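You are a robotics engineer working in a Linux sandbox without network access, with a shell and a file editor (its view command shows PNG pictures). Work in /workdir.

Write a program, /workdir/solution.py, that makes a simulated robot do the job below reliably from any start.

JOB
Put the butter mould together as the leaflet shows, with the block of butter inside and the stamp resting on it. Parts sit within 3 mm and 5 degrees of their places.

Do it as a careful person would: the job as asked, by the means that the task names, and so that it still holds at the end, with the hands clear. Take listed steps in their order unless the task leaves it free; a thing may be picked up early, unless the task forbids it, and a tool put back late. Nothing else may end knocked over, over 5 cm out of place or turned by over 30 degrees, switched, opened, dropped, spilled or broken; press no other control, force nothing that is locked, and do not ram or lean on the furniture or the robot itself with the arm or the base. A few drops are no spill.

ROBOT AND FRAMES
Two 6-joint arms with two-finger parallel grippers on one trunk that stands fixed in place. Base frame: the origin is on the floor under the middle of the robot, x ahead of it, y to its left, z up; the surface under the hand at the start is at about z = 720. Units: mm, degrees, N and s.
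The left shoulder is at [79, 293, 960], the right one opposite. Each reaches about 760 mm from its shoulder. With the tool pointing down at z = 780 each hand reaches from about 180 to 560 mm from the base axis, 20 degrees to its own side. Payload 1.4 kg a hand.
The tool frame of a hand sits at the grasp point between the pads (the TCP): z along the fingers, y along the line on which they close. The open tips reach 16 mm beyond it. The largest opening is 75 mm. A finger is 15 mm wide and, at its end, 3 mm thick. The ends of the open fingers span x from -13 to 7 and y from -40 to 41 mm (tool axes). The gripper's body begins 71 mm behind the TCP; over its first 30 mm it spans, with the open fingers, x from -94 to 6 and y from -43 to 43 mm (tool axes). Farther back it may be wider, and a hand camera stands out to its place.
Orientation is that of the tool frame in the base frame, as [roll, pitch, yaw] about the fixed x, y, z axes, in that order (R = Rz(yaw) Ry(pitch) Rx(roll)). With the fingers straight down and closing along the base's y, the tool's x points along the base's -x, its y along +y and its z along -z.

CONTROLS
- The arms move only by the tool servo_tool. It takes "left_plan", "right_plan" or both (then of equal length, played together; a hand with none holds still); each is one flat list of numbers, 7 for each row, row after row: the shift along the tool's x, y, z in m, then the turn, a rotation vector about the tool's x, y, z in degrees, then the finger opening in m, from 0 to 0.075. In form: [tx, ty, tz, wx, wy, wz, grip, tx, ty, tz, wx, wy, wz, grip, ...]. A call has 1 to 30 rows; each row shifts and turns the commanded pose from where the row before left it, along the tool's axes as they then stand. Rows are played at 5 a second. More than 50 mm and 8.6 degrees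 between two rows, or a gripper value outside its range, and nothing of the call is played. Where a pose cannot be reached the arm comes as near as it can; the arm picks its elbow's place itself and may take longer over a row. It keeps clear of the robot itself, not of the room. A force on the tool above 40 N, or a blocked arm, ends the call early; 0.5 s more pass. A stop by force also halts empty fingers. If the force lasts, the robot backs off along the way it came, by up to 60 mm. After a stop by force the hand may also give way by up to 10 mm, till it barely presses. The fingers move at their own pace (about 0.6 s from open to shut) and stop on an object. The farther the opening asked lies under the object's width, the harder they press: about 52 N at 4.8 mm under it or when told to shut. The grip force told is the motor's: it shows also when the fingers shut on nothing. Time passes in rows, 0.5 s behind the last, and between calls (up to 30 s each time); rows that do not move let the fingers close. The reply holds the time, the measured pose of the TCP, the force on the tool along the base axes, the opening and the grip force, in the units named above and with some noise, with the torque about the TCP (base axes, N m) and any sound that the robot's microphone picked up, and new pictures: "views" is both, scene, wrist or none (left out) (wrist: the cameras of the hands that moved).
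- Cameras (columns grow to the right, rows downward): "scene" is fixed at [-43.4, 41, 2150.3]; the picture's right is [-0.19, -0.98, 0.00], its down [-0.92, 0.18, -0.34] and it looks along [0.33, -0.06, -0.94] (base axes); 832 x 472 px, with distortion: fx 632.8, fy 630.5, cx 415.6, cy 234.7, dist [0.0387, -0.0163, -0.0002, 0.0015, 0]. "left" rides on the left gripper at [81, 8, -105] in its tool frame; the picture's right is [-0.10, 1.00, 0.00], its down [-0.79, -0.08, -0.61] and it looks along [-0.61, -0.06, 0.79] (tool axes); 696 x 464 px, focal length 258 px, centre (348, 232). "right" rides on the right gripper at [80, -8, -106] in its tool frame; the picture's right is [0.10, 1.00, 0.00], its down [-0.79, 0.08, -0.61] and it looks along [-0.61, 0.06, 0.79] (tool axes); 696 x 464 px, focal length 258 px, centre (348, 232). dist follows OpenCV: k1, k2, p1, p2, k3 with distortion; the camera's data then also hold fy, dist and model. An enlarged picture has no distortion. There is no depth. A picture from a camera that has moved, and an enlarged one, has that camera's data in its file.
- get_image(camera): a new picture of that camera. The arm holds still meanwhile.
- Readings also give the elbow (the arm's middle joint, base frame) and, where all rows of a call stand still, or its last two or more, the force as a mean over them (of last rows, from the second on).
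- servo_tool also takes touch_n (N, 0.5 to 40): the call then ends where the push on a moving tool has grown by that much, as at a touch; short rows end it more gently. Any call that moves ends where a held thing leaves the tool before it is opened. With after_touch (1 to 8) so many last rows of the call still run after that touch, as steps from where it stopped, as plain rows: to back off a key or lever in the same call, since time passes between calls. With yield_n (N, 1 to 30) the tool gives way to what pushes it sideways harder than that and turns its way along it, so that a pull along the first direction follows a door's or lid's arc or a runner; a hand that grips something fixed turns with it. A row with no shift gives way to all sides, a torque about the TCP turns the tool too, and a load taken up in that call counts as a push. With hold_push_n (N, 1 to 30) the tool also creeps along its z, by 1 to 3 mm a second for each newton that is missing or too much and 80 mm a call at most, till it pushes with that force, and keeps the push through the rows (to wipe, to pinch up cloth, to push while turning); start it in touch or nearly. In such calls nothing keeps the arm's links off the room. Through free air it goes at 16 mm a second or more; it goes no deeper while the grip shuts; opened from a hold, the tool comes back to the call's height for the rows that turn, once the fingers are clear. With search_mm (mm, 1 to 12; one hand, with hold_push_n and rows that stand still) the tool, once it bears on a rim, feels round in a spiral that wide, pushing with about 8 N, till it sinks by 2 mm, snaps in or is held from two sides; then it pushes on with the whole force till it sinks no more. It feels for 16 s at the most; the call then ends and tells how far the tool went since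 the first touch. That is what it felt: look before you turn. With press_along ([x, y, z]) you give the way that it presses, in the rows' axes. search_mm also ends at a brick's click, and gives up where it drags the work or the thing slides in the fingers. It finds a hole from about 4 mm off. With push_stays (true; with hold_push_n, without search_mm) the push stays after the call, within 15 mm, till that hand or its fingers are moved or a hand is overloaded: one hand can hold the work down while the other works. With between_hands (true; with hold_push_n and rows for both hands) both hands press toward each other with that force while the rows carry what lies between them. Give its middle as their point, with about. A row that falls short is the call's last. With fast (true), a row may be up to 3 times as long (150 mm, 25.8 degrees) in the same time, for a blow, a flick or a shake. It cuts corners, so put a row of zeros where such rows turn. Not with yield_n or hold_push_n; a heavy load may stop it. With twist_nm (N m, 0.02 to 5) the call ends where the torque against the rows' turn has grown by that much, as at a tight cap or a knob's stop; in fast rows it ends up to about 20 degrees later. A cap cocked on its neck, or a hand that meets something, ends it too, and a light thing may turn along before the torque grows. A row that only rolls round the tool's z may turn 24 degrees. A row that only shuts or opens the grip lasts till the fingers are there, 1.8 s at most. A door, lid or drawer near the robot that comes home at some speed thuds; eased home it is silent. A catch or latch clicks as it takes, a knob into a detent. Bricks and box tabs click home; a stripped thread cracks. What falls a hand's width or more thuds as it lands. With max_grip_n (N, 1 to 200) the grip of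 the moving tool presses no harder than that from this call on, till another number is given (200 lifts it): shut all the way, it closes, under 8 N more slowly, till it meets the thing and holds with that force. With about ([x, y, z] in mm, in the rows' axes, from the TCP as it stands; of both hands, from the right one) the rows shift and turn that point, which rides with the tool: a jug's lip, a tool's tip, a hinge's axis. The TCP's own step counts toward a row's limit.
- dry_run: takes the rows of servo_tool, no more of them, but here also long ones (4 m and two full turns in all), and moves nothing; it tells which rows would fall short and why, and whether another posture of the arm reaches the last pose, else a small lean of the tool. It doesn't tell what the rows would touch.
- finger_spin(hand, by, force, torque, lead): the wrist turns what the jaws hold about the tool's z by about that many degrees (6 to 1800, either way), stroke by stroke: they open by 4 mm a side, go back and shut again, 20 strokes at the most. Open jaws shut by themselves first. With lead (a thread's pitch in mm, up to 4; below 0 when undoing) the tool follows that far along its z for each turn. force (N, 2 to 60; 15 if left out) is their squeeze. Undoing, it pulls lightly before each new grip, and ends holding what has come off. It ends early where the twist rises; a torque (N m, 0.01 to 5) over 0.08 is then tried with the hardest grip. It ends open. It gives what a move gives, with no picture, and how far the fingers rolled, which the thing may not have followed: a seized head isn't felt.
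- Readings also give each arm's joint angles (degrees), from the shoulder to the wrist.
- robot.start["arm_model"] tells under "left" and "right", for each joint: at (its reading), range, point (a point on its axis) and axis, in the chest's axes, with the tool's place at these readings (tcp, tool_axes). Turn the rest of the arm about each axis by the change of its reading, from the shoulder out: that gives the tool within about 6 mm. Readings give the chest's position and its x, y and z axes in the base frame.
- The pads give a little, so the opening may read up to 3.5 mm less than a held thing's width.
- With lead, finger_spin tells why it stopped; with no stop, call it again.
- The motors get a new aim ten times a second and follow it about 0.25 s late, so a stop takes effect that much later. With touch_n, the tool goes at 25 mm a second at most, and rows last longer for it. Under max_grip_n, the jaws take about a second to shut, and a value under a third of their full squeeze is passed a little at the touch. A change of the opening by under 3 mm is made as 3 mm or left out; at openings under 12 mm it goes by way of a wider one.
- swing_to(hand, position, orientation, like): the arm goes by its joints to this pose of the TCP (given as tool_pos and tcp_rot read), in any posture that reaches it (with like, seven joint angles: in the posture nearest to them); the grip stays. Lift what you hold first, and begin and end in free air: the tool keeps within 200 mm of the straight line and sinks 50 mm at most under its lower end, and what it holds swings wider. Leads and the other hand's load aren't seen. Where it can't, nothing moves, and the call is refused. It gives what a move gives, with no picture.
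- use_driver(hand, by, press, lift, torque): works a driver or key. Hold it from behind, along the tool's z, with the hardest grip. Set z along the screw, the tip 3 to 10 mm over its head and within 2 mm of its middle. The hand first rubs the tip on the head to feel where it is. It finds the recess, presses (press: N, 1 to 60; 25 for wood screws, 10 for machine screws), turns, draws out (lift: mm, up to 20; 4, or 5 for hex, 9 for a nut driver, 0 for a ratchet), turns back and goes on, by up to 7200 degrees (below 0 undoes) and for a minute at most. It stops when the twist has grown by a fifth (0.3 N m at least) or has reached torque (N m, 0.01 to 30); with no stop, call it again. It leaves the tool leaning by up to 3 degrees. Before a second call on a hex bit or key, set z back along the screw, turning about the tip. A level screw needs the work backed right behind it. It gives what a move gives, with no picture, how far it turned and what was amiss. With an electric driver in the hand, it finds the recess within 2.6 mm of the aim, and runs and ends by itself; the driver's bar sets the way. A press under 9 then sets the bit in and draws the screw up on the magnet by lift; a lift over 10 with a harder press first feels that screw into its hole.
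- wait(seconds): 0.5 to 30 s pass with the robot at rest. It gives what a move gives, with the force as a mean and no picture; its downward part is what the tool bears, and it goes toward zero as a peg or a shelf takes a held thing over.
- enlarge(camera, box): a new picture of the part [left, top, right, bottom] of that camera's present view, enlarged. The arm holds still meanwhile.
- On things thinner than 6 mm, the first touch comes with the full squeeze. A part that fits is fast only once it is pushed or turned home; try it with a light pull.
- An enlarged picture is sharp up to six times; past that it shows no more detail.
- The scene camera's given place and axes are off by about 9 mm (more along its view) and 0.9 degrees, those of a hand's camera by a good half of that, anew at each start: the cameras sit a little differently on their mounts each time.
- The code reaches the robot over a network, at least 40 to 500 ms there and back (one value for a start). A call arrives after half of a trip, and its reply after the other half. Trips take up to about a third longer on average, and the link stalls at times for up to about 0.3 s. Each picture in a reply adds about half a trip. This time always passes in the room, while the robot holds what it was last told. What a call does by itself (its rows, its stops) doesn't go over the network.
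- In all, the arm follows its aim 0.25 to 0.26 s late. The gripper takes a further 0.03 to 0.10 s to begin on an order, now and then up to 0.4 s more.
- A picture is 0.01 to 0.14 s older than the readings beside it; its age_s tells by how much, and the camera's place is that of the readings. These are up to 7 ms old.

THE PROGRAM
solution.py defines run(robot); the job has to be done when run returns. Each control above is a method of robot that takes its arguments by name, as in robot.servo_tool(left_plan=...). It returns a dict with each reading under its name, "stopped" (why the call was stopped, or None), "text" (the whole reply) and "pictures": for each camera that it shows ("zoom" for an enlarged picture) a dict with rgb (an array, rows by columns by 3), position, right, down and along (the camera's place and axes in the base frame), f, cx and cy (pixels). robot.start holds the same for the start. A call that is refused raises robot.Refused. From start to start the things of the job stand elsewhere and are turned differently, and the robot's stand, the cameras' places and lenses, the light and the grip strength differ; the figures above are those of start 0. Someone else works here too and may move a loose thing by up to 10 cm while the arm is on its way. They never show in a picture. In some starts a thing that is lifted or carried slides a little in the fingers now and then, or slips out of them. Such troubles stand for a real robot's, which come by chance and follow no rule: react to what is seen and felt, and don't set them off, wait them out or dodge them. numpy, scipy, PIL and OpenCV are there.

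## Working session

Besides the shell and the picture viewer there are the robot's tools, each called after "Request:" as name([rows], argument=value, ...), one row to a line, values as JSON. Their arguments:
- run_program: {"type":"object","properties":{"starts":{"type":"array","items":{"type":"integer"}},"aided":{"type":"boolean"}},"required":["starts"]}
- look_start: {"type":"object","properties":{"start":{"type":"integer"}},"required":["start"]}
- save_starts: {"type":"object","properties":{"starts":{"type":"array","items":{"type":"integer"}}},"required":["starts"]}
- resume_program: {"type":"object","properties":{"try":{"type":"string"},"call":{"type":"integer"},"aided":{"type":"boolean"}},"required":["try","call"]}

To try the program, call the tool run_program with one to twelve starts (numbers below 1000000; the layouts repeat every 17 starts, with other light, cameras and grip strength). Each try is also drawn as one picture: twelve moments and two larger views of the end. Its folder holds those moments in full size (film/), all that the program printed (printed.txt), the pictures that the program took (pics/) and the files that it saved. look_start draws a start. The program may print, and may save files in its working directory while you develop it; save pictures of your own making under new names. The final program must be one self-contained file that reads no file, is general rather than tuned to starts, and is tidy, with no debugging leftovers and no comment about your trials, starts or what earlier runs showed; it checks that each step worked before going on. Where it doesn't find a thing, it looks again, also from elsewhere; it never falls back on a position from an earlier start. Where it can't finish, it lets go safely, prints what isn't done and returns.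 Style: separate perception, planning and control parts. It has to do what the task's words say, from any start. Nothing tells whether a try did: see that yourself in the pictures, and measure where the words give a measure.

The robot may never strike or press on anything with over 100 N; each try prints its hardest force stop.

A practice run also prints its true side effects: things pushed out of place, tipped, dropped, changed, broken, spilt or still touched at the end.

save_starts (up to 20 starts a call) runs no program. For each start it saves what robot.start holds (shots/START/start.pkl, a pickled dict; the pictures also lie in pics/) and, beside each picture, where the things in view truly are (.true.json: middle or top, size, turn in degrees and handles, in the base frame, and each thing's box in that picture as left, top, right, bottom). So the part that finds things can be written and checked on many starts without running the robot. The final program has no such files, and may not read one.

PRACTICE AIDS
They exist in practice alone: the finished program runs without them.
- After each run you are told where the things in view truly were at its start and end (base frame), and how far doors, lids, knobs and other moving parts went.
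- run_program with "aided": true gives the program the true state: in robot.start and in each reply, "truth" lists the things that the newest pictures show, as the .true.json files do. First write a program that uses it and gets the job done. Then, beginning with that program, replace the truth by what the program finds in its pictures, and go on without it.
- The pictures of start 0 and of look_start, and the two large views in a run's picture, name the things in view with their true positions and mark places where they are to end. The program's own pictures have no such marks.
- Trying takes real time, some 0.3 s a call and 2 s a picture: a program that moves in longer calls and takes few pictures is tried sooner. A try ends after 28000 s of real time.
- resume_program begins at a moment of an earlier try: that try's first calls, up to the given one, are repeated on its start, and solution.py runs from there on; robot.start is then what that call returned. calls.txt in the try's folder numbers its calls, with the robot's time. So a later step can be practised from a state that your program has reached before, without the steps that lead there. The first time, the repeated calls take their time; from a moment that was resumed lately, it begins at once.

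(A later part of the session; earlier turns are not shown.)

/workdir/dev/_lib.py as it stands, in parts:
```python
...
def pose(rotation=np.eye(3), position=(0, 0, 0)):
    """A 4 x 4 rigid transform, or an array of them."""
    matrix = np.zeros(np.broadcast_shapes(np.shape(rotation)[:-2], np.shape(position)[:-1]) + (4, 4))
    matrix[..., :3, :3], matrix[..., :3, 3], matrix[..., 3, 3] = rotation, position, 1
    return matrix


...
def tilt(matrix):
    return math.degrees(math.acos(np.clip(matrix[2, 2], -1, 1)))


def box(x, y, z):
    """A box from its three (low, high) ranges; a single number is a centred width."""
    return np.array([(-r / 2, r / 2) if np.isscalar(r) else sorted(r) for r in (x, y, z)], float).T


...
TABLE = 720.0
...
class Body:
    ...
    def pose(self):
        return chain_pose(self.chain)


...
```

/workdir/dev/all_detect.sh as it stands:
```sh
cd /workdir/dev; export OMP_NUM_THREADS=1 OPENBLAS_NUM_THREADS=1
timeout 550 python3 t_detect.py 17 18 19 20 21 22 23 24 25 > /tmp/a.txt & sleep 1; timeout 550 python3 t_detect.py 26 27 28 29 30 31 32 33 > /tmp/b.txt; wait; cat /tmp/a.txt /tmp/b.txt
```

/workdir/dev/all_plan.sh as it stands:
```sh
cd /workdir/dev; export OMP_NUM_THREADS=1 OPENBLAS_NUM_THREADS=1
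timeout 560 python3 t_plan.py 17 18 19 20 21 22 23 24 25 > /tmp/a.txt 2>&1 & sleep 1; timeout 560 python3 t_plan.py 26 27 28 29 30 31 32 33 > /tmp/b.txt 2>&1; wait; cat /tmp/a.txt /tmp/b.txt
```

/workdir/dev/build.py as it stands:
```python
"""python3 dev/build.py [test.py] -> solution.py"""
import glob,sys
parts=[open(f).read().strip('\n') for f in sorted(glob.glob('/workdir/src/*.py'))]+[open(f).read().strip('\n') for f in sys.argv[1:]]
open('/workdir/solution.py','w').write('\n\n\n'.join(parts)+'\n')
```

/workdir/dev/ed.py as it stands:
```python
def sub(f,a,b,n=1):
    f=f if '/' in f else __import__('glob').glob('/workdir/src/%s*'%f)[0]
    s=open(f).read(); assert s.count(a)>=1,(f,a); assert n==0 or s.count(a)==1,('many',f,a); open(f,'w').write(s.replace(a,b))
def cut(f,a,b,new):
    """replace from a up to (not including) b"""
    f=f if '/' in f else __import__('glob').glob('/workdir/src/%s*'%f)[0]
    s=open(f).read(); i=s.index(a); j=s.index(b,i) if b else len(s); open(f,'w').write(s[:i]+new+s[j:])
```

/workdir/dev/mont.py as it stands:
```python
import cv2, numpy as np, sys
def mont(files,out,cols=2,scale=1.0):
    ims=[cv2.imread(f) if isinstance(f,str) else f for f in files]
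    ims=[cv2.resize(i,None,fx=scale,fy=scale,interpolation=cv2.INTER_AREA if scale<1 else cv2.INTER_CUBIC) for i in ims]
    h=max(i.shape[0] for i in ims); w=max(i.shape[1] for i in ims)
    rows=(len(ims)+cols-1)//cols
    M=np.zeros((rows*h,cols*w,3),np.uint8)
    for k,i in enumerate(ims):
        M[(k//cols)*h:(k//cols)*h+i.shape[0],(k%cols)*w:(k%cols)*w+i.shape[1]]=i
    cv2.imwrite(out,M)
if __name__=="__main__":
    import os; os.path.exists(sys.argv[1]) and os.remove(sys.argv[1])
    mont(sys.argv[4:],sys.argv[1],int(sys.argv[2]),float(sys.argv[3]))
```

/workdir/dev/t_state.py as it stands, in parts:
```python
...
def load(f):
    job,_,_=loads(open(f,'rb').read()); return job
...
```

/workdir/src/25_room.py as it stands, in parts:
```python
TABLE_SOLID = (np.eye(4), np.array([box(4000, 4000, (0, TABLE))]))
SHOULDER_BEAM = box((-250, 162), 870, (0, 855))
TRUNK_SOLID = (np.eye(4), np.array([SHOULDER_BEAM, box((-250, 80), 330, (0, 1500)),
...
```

```bash
cd /workdir && sh dev/all_plan.sh 2>&1 | cut -c1-220 | tail -60
```

```text
0 side /l 3.4 e3:1.6 | side /l 4.4 e4:1.2 | end b/l 0.0 e3:0.5 | end b/l 0.5 e2:0.5 | hoop/r 4.2 e4:0.6 | butte/r 1.8 e4:0.2 | stamp/r 0.1 e4:0.8 3s
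1 side /l 0.1 e4:1.3 | side /l 2.0 e4:1.0 | end b/l 0.0 e4:0.5 | end b/l 0.0 e3:0.5 | hoop/r 5.6 e4:0.5 | butte/r 3.8 e4:0.7 | stamp/r 0.4 e4:0.8 3s
Traceback (most recent call last):
  File "/workdir/dev/t_plan.py", line 38, in <module>
    w.put(c.thing,h,inverse(c.held),c.thing.kind.hold)
                    ~~~~~~~^^^^^^^^
  File "/workdir/dev/_lib.py", line 51, in inverse
    back = np.swapaxes(matrix[..., :3, :3], -1, -2)
                       ~~~~~~^^^^^^^^^^^^^
TypeError: 'NoneType' object is not subscriptable
9 base/r 10.9 -> TABLE(402,-80,-119 d145/8)[24s] | side /l 0.7 e2:1.3 | side /l 0.7 e2:1.4 | end b/l 0.2 e2:0.5 | end b/l 0.4 e2:0.5 | hoop/r 3.3 e4:0.6 | butte/r 0.8 e4:0.1 | stamp/r 0.0 e4:0.8 27s
10 side /l 0.0 e4:1.3 | side /l 0.7 e2:1.4 | end b/l 0.1 e2:0.5 | end b/l 0.2 e2:0.5 | hoop/r 3.2 e4:0.6 | butte/r 2.2 e4:0.4 | stamp/r 0.2 e3:0.8 3s
11 base/r 26.0 -> TABLE(441,-112,-105 d91/17)[19s] | side /l 1.6[18s] e3:0.9 | side /l 8.1 -> TABLE(494,71,177 d235/65)[33s] | side /r 1.0 e4:1.2 | end b/l 0.4 e2:0.5 | end b/l 1.9 e3:0.5 | hoop/r 4.1 e4:0.6 | butte/r 0.
12 side /r 2.4 e2:0.6 | side /l 6.9 e1:0.9 | end b/r 0.4 e4:0.5 | end b/r 8.0 e4:0.5 | hoop/r 3.3 e4:0.6 | butte/r 0.9 e4:0.1 | stamp/r 0.0 e4:0.8 4s
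13 base/r 27.4 -> TABLE(441,-110,90 d125/43)[19s] | side /r 5.5[22s] e4:0.6 | side /l 6.0 e4:0.3 | end b/l 0.4 e3:0.5 | end b/l 3.8 e2:0.5 | hoop/r 3.2 e4:0.6 | butte/r 0.8 e4:0.1 | stamp/r 0.0 e4:0.8 43s
14 base/r 21.9 -> TABLE(534,-73,93 d42/40)[18s] | side /l 4.3 e2:1.5 | side /r 4.8 e4:0.6 | end b/r 0.4 e3:0.5 | end b/r 1.0 e3:0.4 | hoop/r 3.6 e3:0.6 | butte/r 4.6 e4:1.4 | stamp/r 0.4 e3:0.8 21s
15 side /l 0.5 e2:1.3 | side /l 3.7 e3:0.9 | end b/r 1.0 e4:0.4 | end b/r 1.9 e4:0.5 | hoop/r 4.6 e2:0.6 | butte/r 3.6 e4:0.6 | stamp/r 0.4 e4:0.8 3s
16 side /l 1.4 e3:0.9 | side /r 4.3 e4:0.3 | end b/r 1.0 e3:0.4 | end b/l 2.2 e2:1.0 | hoop/r 6.0 e4:0.5 | butte/r 3.4 e4:0.4 | stamp/r 0.2 e3:0.8 3s
```

```bash
cd /workdir/dev && cat t_plan.py; python3 - <<'EOF'
import json,glob
for s in (2,19):
    for f in glob.glob(f'/workdir/shots/{s}/pics/*scene.true.json'):
        for t in json.load(open(f)) if isinstance(json.load(open(f)),list) else json.load(open(f))['things']:
            print(s,t['name'],t.get('centre'),t.get('turn'))
EOF
```

```text
from offline import *
def seed(w,truth):
    T=lambda t,z,dy=0:shift(t['centre'][0],t['centre'][1],z)@turn('z',t['yaw']+dy)
    by=collections.defaultdict(list)
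    for t in truth: by[t['name']].append(t)
    for kind in (BASE,HOOP,STAMP,SLAB,BUTTER):
        for t in by[NAMES[kind.name]][:1]: w.put(w.all(kind)[0],None,T(t,t['centre'][2]-23 if kind is BUTTER else 720),LYING)
def describe(c):
    if c.thing is None: return 'NO WAY'
    s='%s/%s %.1f'%(c.thing.name[:5],c.side[0],c.cost)
    if c.place is not None: s+=' -> TABLE(%.0f,%.0f,%.0f d%.0f/%.0f)'%(c.place[0,3],c.place[1,3],heading(c.place),*offset(c.place,c.thing.pose))
    return s
import os
def why(r,side,goal):
    w=r.world; hand=w.hands[side]; *links,_,tools=hand.linkage.frames(goal); balls=r._balls(side,tools)
    L=[placed_balls(*p) for p in zip(links,LINK_BALLS)]; S=w.hands[other(side)].solids()
    ends=hand.linkage.forward([hand.joints,goal]); b=r._balls(side,ends); low=(b[...,2]-b[...,3]).min(1)-TABLE
    for H in (90,145,250):
        path=[hand.joints]+list(r.within_reach(side,shift(z=np.maximum(H-low,0))@ends,8.0))+[goal]
        J=np.vstack([np.linspace(a,b,6) for a,b in zip(path,path[1:])]); print(H,r.gaps(side,J).round(),hand.linkage.forward(J)[::3,:3,3].round().tolist())
    return '(trunk %.0f, partner hand %.0f links %s, tool %s)'%(clearance(balls,[TRUNK_SOLID]),clearance(balls,S,200),[round(float(clearance(l,S,200))) for l in L],tools[:3,3].round())
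if os.environ.get("NOSLIDE"): Planner._base_slide=lambda s:None
for n in map(int,sys.argv[1:]):
    R,arms,w,cal=parked(n); w.survey()
    for th in w.lost():
        if th.kind is SHORT_RACK: t=[t for t in LAYOUTS[n%17] if t['name']=='short board rack'][0]; w.put(th,None,shift(*t['centre'][:2],720)@turn('z',t['yaw']),LYING)
    w.note_ground(); P=Planner(w); r=Router(w); o=[]; t0=time.time()
    for h in w.hands.values(): h.link.reading=POST-h.link.value
    for _ in range(14):
        t=time.time(); c=P.next_carry()
        if c is None: break
        o.append(describe(c)+('[%.0fs]'%(time.time()-t) if time.time()-t>3 else ''))
        if c.thing is None: break
        h=w.hands[c.side]; w.hands[other(c.side)].link.reading=POST-w.hands[other(c.side)].link.value
        h.width=min(75,c.width+c.thing.kind.play)
        if r.route(c.side,r.within_reach(c.side,shift(z=30)@c.thing.pose@c.taken@shift(z=-45))) is None: o[-1]+=' NOROUTE1'+why(r,c.side,r.within_reach(c.side,shift(z=30)@c.thing.pose@c.taken@shift(z=-45)))
        h.link.reading=r.within_reach(c.side,shift(z=26)@c.thing.pose@c.taken)-h.link.value; h.width=c.width
        w.put(c.thing,h,inverse(c.held),c.thing.kind.hold)
        if c.seat is not None:
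            if r.route(c.side,r.within_reach(c.side,w.base.pose@shift(z=c.thing.kind.fit.rim+32)@c.seat@c.held)) is None: o[-1]+=' NOROUTE2'
            E=P.entries(c.thing,c.seat); o[-1]+=' e%d:%.1f'%(len(E),E[0][0] if E else 99)
            h.link.reading=r.within_reach(c.side,shift(z=22)@w.base.pose@shift(z=c.thing.kind.fit.drop)@c.seat@c.held@shift(z=-25))-h.link.value
            w.put_in_seat(c.thing,c.seat)
        else:
            w.put(c.thing,None,c.place,LYING); h.link.reading=r.within_reach(c.side,shift(z=22)@c.place@c.held@shift(z=-25))-h.link.value
    print(n%17,' | '.join(o),'%.0fs'%(time.time()-t0),flush=True)
2 butter mould base [629.0, -29.0, 731.0] None
2 grooved side board [780.0, 175.0, 763.0] None
2 dark end board [510.0, 117.0, 758.0] None
2 grooved side board [762.0, 253.0, 763.0] None
2 dark end board [517.0, 177.0, 758.0] None
2 mould hoop [400.0, -368.0, 728.0] None
2 block of cold butter [364.0, -94.0, 751.0] None
2 butter stamp [207.0, -198.0, 749.0] None
2 butter slab [328.0, -35.0, 725.0] None
2 short board rack [513.0, 147.0, 732.0] None
```

```bash
cd /workdir/dev && python3 - <<'EOF'
from ed import *
sub('/workdir/dev/t_plan.py',"        if c.thing is None: break\n","        if c.thing is None: break\n        if c.held is None: o[-1]+=' SHOVE at %s tilt %.0f'%(c.thing.pose[:3,3].round(),tilt(c.thing.pose)); break\n")
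EOF
export OMP_NUM_THREADS=1 OPENBLAS_NUM_THREADS=1; (timeout 500 python3 t_plan.py 19 > /tmp/a.txt 2>&1 &  sleep 2; timeout 500 python3 t_plan.py 20 21 22 23 24 25 > /tmp/b.txt 2>&1; wait); cat /tmp/a.txt /tmp/b.txt; cat offline.py t_detect.py
```

```text
2 side /l 4.2 -> TABLE(443,5,-113 d441/130)[63s] | side /r 4.4 e2:0.9 | side /l 8.3 -> TABLE(469,53,-25 d335/38)[26s] | side /r 2.0 e2:0.9 | end b/r 3.7 e2:0.5 | end b/l 3.8 e3:0.5 | hoop/r 5.6 e3:0.5 | butte/r 7.7 e4:0.8 | stamp/r 10.5 -> TABLE(288,-119,2 d85/0)[3s] SHOVE at [ 228. -179.  728.] tilt 100 96s
3 side /l 1.3 e3:1.2 | side /l 2.4 e4:0.9 | end b/l 0.1 e3:0.5 | end b/l 2.1 e2:0.5 | hoop/r 4.9 e4:0.6 | butte/r 7.7 e4:0.8 | stamp/r 1.0 e4:0.8 3s
4 side /l 0.5 e3:0.9 | side /l 4.7 e4:1.3 | end b/l 0.1 e3:0.5 | end b/r 1.9 e3:0.5 | hoop/r 3.6 e4:0.6 | butte/r 3.8 e4:0.7 | stamp/r 0.4 e3:0.8 3s
5 side /l 0.0 e4:1.3 | side /l 1.1 e3:1.1 | end b/l 0.0 e4:0.5 | end b/l 0.1 e3:0.5 | hoop/r 4.2 e4:0.6 | butte/l 4.0 e4:0.7 | stamp/r 1.0 e4:0.8 3s
6 side /l 1.8 e4:1.3 | long /l 3.3 -> TABLE(523,292,104 d123/1)[22s] | side /l 0.2 e4:1.3 | end b/l 0.0 e4:0.5 | end b/l 2.1 e2:1.1 | hoop/r 3.5 e2:0.6 | butte/r 4.9 e4:0.0 | stamp/r 0.4 e3:0.8 | long /l 3.9 -> TABLE(647,302,103 d124/0) 25s
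7 base/l 11.6 -> TABLE(447,0,180 d72/9)[23s] | side /l 0.7 e4:1.3 | long /l 4.0 -> TABLE(586,267,-124 d46/35)[20s] | side /l 1.5 e4:1.2 | end b/l 0.1 e3:0.5 | end b/l 1.0 e2:0.4 | hoop/r 3.2 e4:0.6 | butte/r 2.2 e4:0.4 | stamp/r 0.1 e3:0.8 | long /l 4.6 -> TABLE(622,297,-86 d47/38) 46s
8 side /l 6.4[19s] e4:1.1 | long /l 7.8 -> TABLE(570,52,-110 d79/14)[26s] | side /r 2.8 e4:0.6 | end b/l 2.1 e2:0.5 | end b/l 2.5 -> TABLE(422,93,108 d130/41)[28s] | end b/r 2.0 e2:0.5 | hoop/r 5.1 e4:0.6 | butte/r 2.2 e4:0.4 | stamp/r 0.2 e3:0.8 | long /l 6.2 -> TABLE(638,90,-95 d78/15) 75s
"""A fake robot that replays the survey pictures."""
import sys,pickle,glob,time; sys.path.insert(0,'/workdir'); sys.path.insert(0,'/workdir/dev')
import numpy as np, cv2
src='\n\n'.join(open(f).read() for f in sorted(glob.glob('/workdir/src/*.py')))
open('/workdir/dev/_lib.py','w').write(src)
from _lib import *
from layouts import LAYOUTS
np.set_printoptions(precision=1,suppress=True,linewidth=200)
class Fake:
    def __init__(s,n):
        s.d=pickle.load(open(glob.glob(f'/workdir/runs/01[23]_start{n}/survey.pkl')[0],'rb')); s.start=s.d['start']; s.zooms=0
    def get_image(s,camera): return s.d[camera]
    def enlarge(s,camera,box):
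        s.zooms+=1
        p=dict(s.d[camera]['pictures'][camera]); rgb=np.ascontiguousarray(p['rgb']); l,t,r,b=box; H,W=rgb.shape[:2]
        if np.any(p.get('dist',0)):
            K=np.array([[p['f'],0,p['cx']-.5],[0,p.get('fy',p['f']),p['cy']-.5],[0,0,1]]); rgb=cv2.undistort(rgb,K,np.array(p['dist'],float))
        k=min(W/(r-l),H/(b-t),1.5); im=cv2.resize(rgb[t:b,l:r],None,fx=k,fy=k,interpolation=cv2.INTER_CUBIC)
        p.update(rgb=im,fy=p.get('fy',p['f'])*k,f=p['f']*k,cx=(p['cx']-l)*k,cy=(p['cy']-t)*k,dist=0)
        return {'pictures':{'zoom':p}}
NAMES={'base':'butter mould base','side board':'grooved side board','end board':'dark end board','hoop':'mould hoop','butter':'block of cold butter','stamp':'butter stamp','slab':'butter slab','long rack':'long board rack','short rack':'short board rack'}
def error(thing,truth):
    c=apply(thing.pose,thing.shape.corners.mean(0)); T=[t for t in truth if t['name']==NAMES.get(thing.name)]
    if not T: return None
    t=min(T,key=lambda t:np.linalg.norm(c[:2]-t['centre'][:2])); dy=90 if thing.kind is END_BOARD else 0
    return np.linalg.norm(c[:2]-t['centre'][:2]),(heading(thing.pose)-t['yaw']-dy+90)%180-90
def overlay(world,view,things,scale=1):
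    im=np.clip(view.image,0,255).astype(np.uint8)[...,::-1].copy()
    if things:
        S=EdgeSamples(world.belief,view,things,world.occluders(view.camera))
        for u in S.pixel: cv2.circle(im,tuple(np.int32(u*16)),8,(255,255,0),-1,cv2.LINE_AA,4)
    return im
def parked(n):
    R=Fake(n); arms={s:Arm(R,s) for s in ('left','right')}; w=World(R,arms)
    cal=[w.calibrate(w.cameras[s]) for s in arms]
    for s,a in arms.items():
        mount=inverse(a.linkage.forward(a.joints))@camera_pose(R.start['pictures'][s])
        a.joints=a.linkage.inverse(camera_pose(R.d[s]['pictures'][s])@inverse(mount)); w.follow_arm(a,False)
    return R,arms,w,cal
from offline import *
from mont import mont
import os
_t=World._try_place; _f=World.find; _m=Template.match; LOG=[]; O=[]; M=[]
def m(self,*a):
    r=_m(self,*a); M.append('%s%s'%(a[0].view.camera[0],'-' if r is None else '%.0f'%(100*r))); return r
Template.match=m
def tp(self,thing,*a):
    M.clear(); r=_t(self,thing,*a); e=error(thing,TR); LOG.append((r,'%.2f(%s)%s'%(r,''.join(M),'' if e is None else '[%.0f/%.0f]'%e),e)); return r
def f(self,th,*a):
    LOG.clear(); v=_f(self,th,*a); L=sorted(LOG,key=lambda t:-t[0]); e=error(th,TR) if v else None
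    if not v or len(L)>1 or (e and (e[0]>45 or abs(e[1])>4)):
        wrong=[l for l in L[1:] if l[2] and (l[2][0]>45 or abs(l[2][1])>8)]
        O.append('%s:%s %s'%(th.name[:5],'' if v else 'NONE',' '.join(l[1] for l in L[:1]+wrong[:1])))
    return v
World._try_place=tp; World.find=f
for n in map(int,sys.argv[1:]):
    t0=time.time(); R,arms,w,cal=parked(n); TR=LAYOUTS[n%17]; O.clear()
    pics=w.survey()
    E=[e for e in (error(th,TR) for th in w.known()) if e]
    print(n,all(cal),'LOST' ,[t.name for t in w.lost()],'err %.0f/%.0f'%tuple(np.abs(E).max(0)),' | '.join(O),'%.0fs'%(time.time()-t0),flush=True)
```

```bash
cd /workdir/dev && cat ../src/35_detect.py && python3 mont.py /tmp/m.png 2 1 ../runs/053_start1039/ov_015.jpg ../runs/053_start1039/ov_157.jpg ../runs/053_start1039/ov_019.jpg ../runs/053_start1039/ov_170.jpg
```

```text
class ColourMaps:
    """How well each pixel of a view fits each material, from 0 to 1."""

    TO_FEATURES = np.array([[0.2, 0.25, 0.05], [1, -1, 0], [0, 0.8, -0.8]], np.float32).T
    ANY_COLOUR = 4e-4

    def __init__(self, view, solids):
        self.view = view
        gain = np.float32(TABLE_COLOUR / self._table_colour(solids))
        features = (view.image * gain) @ self.TO_FEATURES
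        self.fits = np.array([self._likelihood(features, material, 255 * gain) for material in MATERIALS])
        rivals = [self.fits[1:].max(axis=0)] + [self.fits[0]] * (len(MATERIALS) - 1)
        maps = [np.float16(fit / (fit + rival + self.ANY_COLOUR)) for fit, rival in zip(self.fits, rivals)]
        self.plain = self.maps = np.pad(maps, ((0, 0), (1, 1), (1, 1)), constant_values=0.3)

    def _table_colour(self, solids):
        points = np.array(list(itertools.product(range(300, 650, 8), range(-450, 350, 8), [TABLE + 1])))
        pixels = self.view.project(points)
        bare = self.view.shows(pixels) & ~hidden(points, self.view.pose[:3, 3], solids)
        return np.median(self.view.colours(pixels[bare][None])[0], axis=0) if bare.sum() > 50 else np.array(TABLE_COLOUR)

    def _likelihood(self, features, material, brightest):
        shades, nearest = np.minimum(np.float32(material.shades), brightest) @ self.TO_FEATURES, np.float32(np.inf)
        for light, dark in zip(shades, shades[1:]):
            offset, step = features - light, dark - light
            offset -= np.clip(offset @ step / (step @ step + 1), 0, 1)[..., None] * step
            nearest = np.minimum(nearest, np.einsum("...i,...i", offset, offset))
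        return (1 + nearest / (8 * material.scatter ** 2)) ** -5 / material.scatter ** 2

    def discount(self, solids):
        """Lets the pixels that known solids cover count for less."""
        covered = np.zeros(self.plain.shape[1:], np.uint8)
        for frame, boxes in solids:
            for corners in apply(inverse(self.view.pose) @ frame, box_corners(boxes)):
                if corners[:, 2].min() > 20:
                    cv2.fillConvexPoly(covered, cv2.convexHull(np.int32(self.view.pixels(corners) + 1.5)), 1)
        self.maps = self.plain * np.float16(1 - 0.5 * covered)
        self.maps[0, covered > 0] = 0.6

    def cells(self, places, points):
        pixels = self.view.pixels(apply(inverse(self.view.pose) @ places, points))
        return tuple(np.moveaxis(np.clip(pixels + 1.5, 0, self.view.size + 1).astype(np.int32), -1, 0)[::-1])


class Template:
    """Groups of points of one material each: in some things that stand together (kind, pose), and round them.

    Round them the table should show, and their own material should not.
    """

    def __init__(self, members, rng):
        def within(boxes, count):
            picks = np.array(boxes)[rng.integers(len(boxes), size=count)]
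            return rng.uniform(picks[:, 0], picks[:, 1])

        groups, eyes = [], apply(turn("z", np.arange(0, 360, 45)), [(600, 0, 1000)])[:, 0]
        for kind, place in members:
            shape, others = kind.shape, [(frame, one.shape.solid) for one, frame in members if frame is not place]
            inset = (shape.points - 4 * (shape.face_a + shape.face_b))[shape.convex]
            points = rng.permutation(apply(place, np.vstack([rng.choice(inset, 135), within(shape.boxes, 75)])))
            points = points[np.mean([hidden(points, eye, others) for eye in eyes], axis=0) < 0.3]
            if len(points) > 50:
                groups.append((kind.material, points[:70]))
            if kind.marks:
                groups.append((kind.marks[0], apply(place, within(kind.marks[1], 30))))
        corners = np.vstack([apply(place, kind.shape.corners) for kind, place in members])
        ground = within([(corners.min(axis=0) - 18, corners.max(axis=0) + 18)], 3000) * (1, 1, 0)
        gaps = np.min([box_distance(kind.shape.boxes, apply(inverse(place), ground)) for kind, place in members], axis=0)
        ring = ground[(gaps > 7) & (gaps < 16)]
        groups += [(TABLE_TOP, ring[:40]), (groups[0][0], ring[40:80])]
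        self.points = np.vstack([points for _, points in groups])
        self.materials = np.array([MATERIALS.index(material) for material, points in groups for _ in points])
        self.groups = np.repeat(np.eye(len(groups)), [len(points) for _, points in groups], axis=0)
        self.weights = np.r_[np.full(len(groups) - 2, 0.65 / (len(groups) - 2)), 0.12, 0.23]
        self.inside, self.unwanted = ~self.groups[:, -2:].any(axis=1), self.groups[:, -1]

    def _score(self, values, picks):
        """The groups' mean fits, multiplied so that each of them has to be there."""
        groups, values = self.groups[picks], np.abs(self.unwanted[picks] - values)
        return np.exp(np.log((values @ groups + 0.6) / (groups.sum(axis=0) + 1)) @ self.weights)

    def likely_places(self, colours, rng):
        """Where on the table the things may be: pairs of a score and a pose."""
        def scores(guesses, picks=slice(None)):
            places = shift(guesses[..., 0], guesses[..., 1], TABLE) @ turn("z", guesses[..., 2])
            return self._score(colours.maps[(self.materials[picks], *colours.cells(places, self.points[picks]))], picks)

        def best(guesses, picks, count):
            return guesses[np.argsort(-in_batches(lambda batch: scores(batch, picks), guesses))[:count]]

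        grid = np.stack(np.meshgrid(np.arange(100, 1000, 12.0), np.arange(-800, 700, 12.0), 0), axis=-1).reshape(-1, 3)
        grid[:, 2] = rng.uniform(0, 360, len(grid))
        grid = best(grid, self.inside, 1200)[:, None] + np.outer(np.arange(0, 360, 15), (0, 0, 1))
        grid, seeds = grid.reshape(-1, 3), np.zeros((0, 3))
        for guess in best(grid, slice(None, None, 2), 3000):
            if len(seeds) < 24 and (np.abs((guess - seeds + 180) % 360 - 180) > (30, 30, 25)).any(axis=1).all():
                seeds = np.vstack([seeds, guess])
        for step in (10, 8, 6, 4, 3, 2):
            guesses = seeds[:, None] + step * np.vstack([np.zeros(3), rng.normal(size=(60, 3))])
            seeds = guesses[np.arange(len(seeds)), scores(guesses).argmax(axis=1)]
        return [(score, shift(x, y, TABLE) @ turn("z", yaw)) for score, (x, y, yaw) in zip(scores(seeds), seeds)]

    def match(self, colours, place, own, others):
        """The score at one place, from the points that no solid hides; None if most are out of sight."""
        view, points = colours.view, apply(place, self.points) + (0, 0, 1)
        seen = view.shows(view.project(points)) & ~hidden(points, view.pose[:3, 3], others)
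        if seen[self.inside].mean() < 0.5:
            return None
        for frame, boxes in own:
            seen &= (box_distance(boxes, apply(inverse(frame), points)) < 2) | ~hidden(points, view.pose[:3, 3], [(frame, boxes)])
        return self._score(colours.plain[(self.materials[seen], *colours.cells(place, self.points[seen]))], seen)


class Silhouette:
    """How much of its own colour a part would cover in a picture, where no known thing accounts for that colour."""

    FAR = 4000.0

    def __init__(self, colours, layers):
        """The layers are what is known to be in the picture: pairs of some solids and their material."""
        self.colours, view = colours, colours.view
        pixels = np.dstack(np.meshgrid(*(np.arange(0.5, size, 2) for size in view.size)))
        far = apply(view.pose, self.FAR * np.insert((pixels - view.centre) / view.focal, 2, 1, axis=2)).reshape(-1, 3)
        shares = np.reshape([free_sight(far, view.pose[:3, 3], solids) for solids, _ in layers], (-1, *pixels.shape[:2]))
        whole = np.ix_(np.arange(view.size[1]) // 2, np.arange(view.size[0]) // 2)
        expected = np.array([MATERIALS.index(material) for _, material in layers])[shares.argmin(axis=0)[whole]]
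        rival = np.take_along_axis(colours.fits, expected[None], 0) + colours.fits[0] + colours.ANY_COLOUR
        table = cv2.erode(np.uint8(colours.plain[0] > 0.7), np.ones((5, 5)))
        if table.any():
            cv2.fillConvexPoly(table, cv2.convexHull(cv2.findNonZero(table)), 1)
        self.votes = np.minimum(np.pad((colours.fits - rival) / (colours.fits + rival), ((0, 0), (1, 1), (1, 1))), table)
        self.depth = np.pad(self.FAR * shares.min(axis=0)[whole], 1)

    def evidence(self, places, points, materials):
        """From 1 where the picture shows a point's material to -1 where it doesn't; 0 where the point is hidden."""
        cells = self.colours.cells(places, points)
        depths = apply(inverse(self.colours.view.pose) @ places, points)[..., 2]
        return self.votes[(materials, *cells)] * (depths < self.depth[cells] + 4)

    def score(self, places, points, normals, materials):
        """The evidence of the surface that faces the camera, by its area in the picture."""
        eyes = (inverse(places) @ self.colours.view.pose)[..., :3, 3]
        areas = np.maximum(eyes / np.linalg.norm(eyes, axis=-1, keepdims=True) @ normals.T, 0)
        return 4 * (areas * self.evidence(places, points, materials)).mean(axis=-1)


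def tumbled_places(kind, silhouettes, origin, reach, rng):
    """The poses of all sorts in which a part may lie, the likeliest first; each with the picture that shows it best.

    It has probably not got farther from `origin` than `reach` mm.
    """
    points, normals = kind.shape.surface(240, rng)
    materials = np.full(len(points), MATERIALS.index(kind.material))
    if kind.marks:
        materials[box_distance(kind.shape.boxes, points) > 0.5] = MATERIALS.index(kind.marks[0])
    points = points - kind.shape.middle

    def oddness(spots):
        return 3e-4 * spots[..., 2] + 0.1 * (np.linalg.norm((spots - origin)[..., :2], axis=-1) / reach) ** 4

    def scores(places, count=None):
        surface = points[:count], normals[:count], materials[:count]
        return np.array([silhouette.score(places, *surface) for silhouette in silhouettes]) - oddness(places[..., :3, 3])

    spots = np.mgrid[150:900:8, -700:600:8, TABLE + 6:TABLE + 130:12].reshape(3, -1).T
    evidence = sum(one.evidence(np.eye(4), spots, MATERIALS.index(kind.material)) - oddness(spots) for one in silhouettes)
    spots = spots[np.argsort(-evidence)[(1500 * rng.random(16000) ** 2).astype(int)]]
    places = pose(Rotation.random(len(spots), rng).as_matrix(), spots) @ shift(*-rng.choice(points, len(spots)).T)
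    places = places[np.argsort(-in_batches(lambda batch: scores(batch, 80).sum(axis=0), places))[:160]]
    for step in (12, 10, 8, 7, 6, 5, 4, 3, 2, 1.5):
        twists = step * np.vstack([np.zeros(6), rng.normal(size=(50, 6)) * rng.random((50, 1))])
        guesses = places[:, None] @ [from_twist(twist * (1, 1, 1, 2.5, 1.5, 1.5)) for twist in twists]
        totals = in_batches(lambda batch: scores(batch).sum(axis=0), guesses, 10)
        best = np.argsort(-totals.max(axis=1))[:int(0.85 * len(places))]
        places = guesses[best, totals.argmax(axis=1)[best]]
    return [(silhouettes[best].colours, place @ shift(*-kind.shape.middle))
            for best, place in zip(scores(places).argmax(axis=0), places)]


def pail_place(view):
    """Where the whey pail most likely stands: the share of its blue rim that shows, and its pose."""
    red, _, blue = np.moveaxis(view.image / (view.image.mean(axis=2, keepdims=True) + 20), 2, 0)
    blueness, (radius, height) = np.pad(blue - red, 1, constant_values=np.nan), PAIL_RIM
    rings = (turn("z", np.arange(0, 360, 10)) @ shift(radius + np.c_[[0, -14, 14]], 0, height))[..., :3, 3]

    def blue_share(centres):
        cells = np.clip(view.project(centres[:, None] + rings[:, None]) + 1.5, 0, view.size + 1).astype(int)
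        rim, inside, outside = blueness[cells[..., 1], cells[..., 0]]
        return np.nan_to_num(np.clip(10 * (rim - np.maximum(inside, outside)), -1, 1)).mean(axis=1)

    spots = np.mgrid[200:1100:6, -1000:1000:6, TABLE:TABLE + 1].reshape(3, -1).T
    shares = in_batches(blue_share, spots)
    return shares.max(), shift(*spots[shares.argmax()])


def distinct(candidates, shape):
    """Leaves out the pairs of a picture and a pose that are much like an earlier one."""
    kept = []
    for source, place in candidates:
        gaps = (np.linalg.norm(apply(place, shape.corners)[:, None] - apply(earlier, shape.corners), axis=2)
                for picture, earlier in kept if picture is source)
        if all(gap.min(axis=1).max() > 15 for gap in gaps):
            kept.append((source, place))
    return kept
```

View /tmp/m.png

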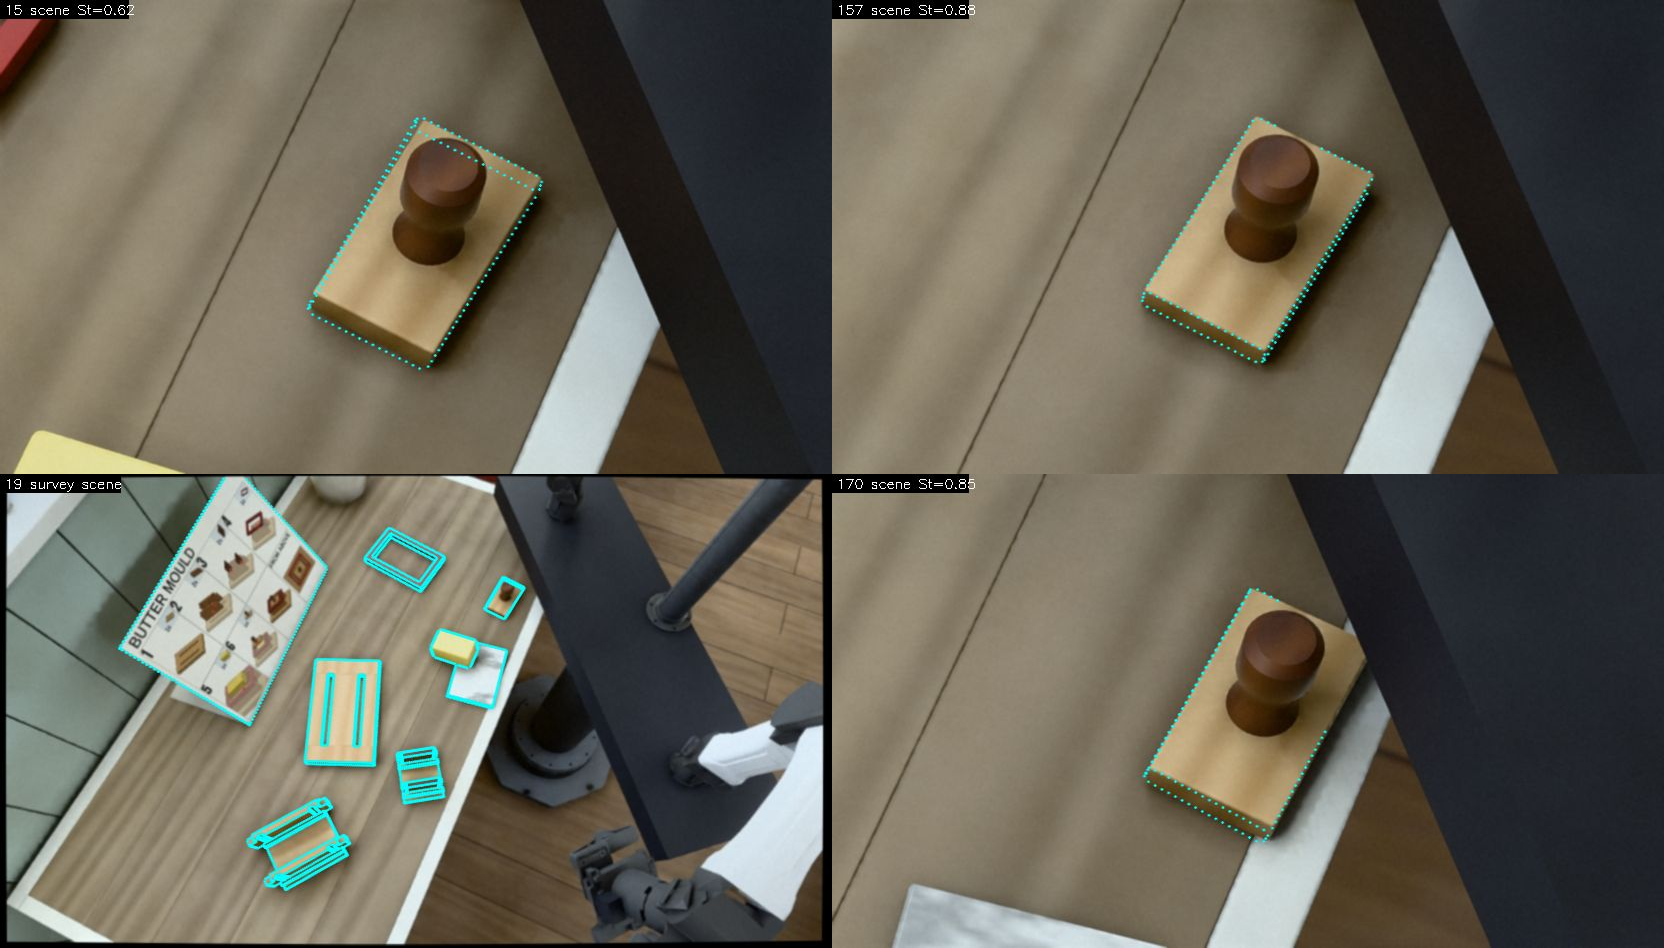

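```bash
cd /workdir/dev && python3 - <<'EOF'
from ed import *
sub('25','box((-250, 162), 870, (0, 855))','box((-250, 162), 870, (TABLE + 20, 855))')
EOF
sh all_detect.sh | cut -c1-200; export OMP_NUM_THREADS=1; timeout 250 python3 t_plan.py 19
```

```text
17 True LOST [] err 2/1 long : 0.79(s87)[5/-0] 0.59(s76)[377/74] | leafl: 0.85(s87l87r86) | butte: 0.79(r85s74l66)[2/1] | slab: 0.83(s84l74r-)[1/-0] 0.62(s52l55r-)[20/-90] 12s
18 True LOST [] err 4/1 long : 0.80(s93)[9/-0] 0.65(s74)[405/-64] 7s
19 True LOST [] err 6/1 leafl: 0.82(s85l84r84) | stamp: 0.73(s84l-r-)[1/0] 0.72(s82l-r-)[4/-15] | slab: 0.80(s84l-r-)[1/1] 0.66(s62l-r-)[28/-89] 12s
20 True LOST [] err 3/1 long : 0.80(s88)[9/0] 0.61(s66)[10/-68] | short: 0.75(s68)[6/0] 0.57(s41)[615/8] 8s
21 True LOST [] err 5/1 base: 0.80(s95)[5/0] 0.60(s56)[26/-89] | long : 0.81(s91)[2/0] 0.64(s71)[12/88] 7s
22 True LOST [] err 5/1 base: 0.81(s94)[17/-0] 0.63(s74)[62/-86] 7s
23 True LOST [] err 8/1 base: 0.82(s93)[27/-0] | long : 0.82(s90)[26/0] 0.65(s62)[46/67] 7s
24 True LOST [] err 12/1 long : 0.80(s92)[18/-0] 0.64(s62)[39/-67] 7s
25 True LOST [] err 5/1 base: 0.81(s94)[20/0] 0.69(s73)[63/0] | stamp: 0.82(r89s-l-)[5/0] 0.69(r73s-l-)[22/-85] 11s
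26 True LOST [] err 10/1 long : 0.80(s86)[9/0] 0.66(s62)[19/77] | short: 0.81(s87)[8/-0] 0.58(s67)[444/-7] | butte: 0.83(s87l-r-)[6/-0] 0.64(s61l-r-)[11/84] 12s
27 True LOST [] err 44/2 long : 0.79(s87)[11/0] 0.66(s70)[18/-90] | short: 0.81(s85)[9/2] 0.66(s60)[9/-87] | hoop:NONE 0.00(s61)[424/-86] 0.00(s57)[407/-89] | leafl: 0.83(s84l83r88) | slab: 0.74(s90l-
28 True LOST [] err 5/1 base:NONE 0.62(s60)[377/-73] 0.62(s66)[342/27] | short:NONE 0.58(s58)[762/-2] 0.57(s63)[702/-2] | hoop: 0.81(s89)[8/1] 0.60(s54)[37/-89] | base: 0.78(r92s53l84)[1/-0] 0.55(r75s
29 True LOST [] err 20/2 base: 0.81(s94)[12/-0] 0.63(s63)[94/-0] | long :NONE 0.00(s-)[12/-0] 0.00(s68)[372/10] | short:NONE 0.63(s57)[884/-42] 0.61(s44)[875/-59] | short: 0.89(l85s-r94)[6/0] 0.51(r64
30 True LOST [] err 4/1 long : 0.81(s92) | hoop: 0.81(s80)[14/1] 0.00(s-)[36/90] | leafl: 0.83(s83l83r84) 8s
31 True LOST [] err 6/1 long : 0.80(s90)[17/0] 0.62(s59)[30/-73] 7s
32 True LOST [] err 7/1 long : 0.83(s90)[12/1] 7s
33 True LOST [] err 4/1 long : 0.80(s84)[24/-0] 0.66(s64)[64/77] | short: 0.82(s84)[22/-0] 0.68(s80)[424/-15] 7s
2 side /l 4.0 -> TABLE(432,-35,-86 d464/100)[59s] | side /r 4.4 e2:0.9 | side /l 8.3 -> TABLE(448,64,-12 d350/25)[28s] | side /r 2.0 e2:0.9 | end b/r 3.7 e2:0.5 | end b/l 3.8 e3:0.5 | hoop/r 5.6 e3:0.5 | butte/r 7.7 e4:0.8 | stamp/r 2.6 -> TABLE(252,-156,112 d62/72)[18s] | stamp/r 1.8 e3:0.8 109s
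```

```bash
cd /workdir && printf 'MAXCALLS=900\n' > /tmp/cap.py; python3 dev/build.py dev/harness.py /tmp/cap.py; df -h . | tail -1
```

```text
/dev/vda        252G  8.1G   74G  10% /
```

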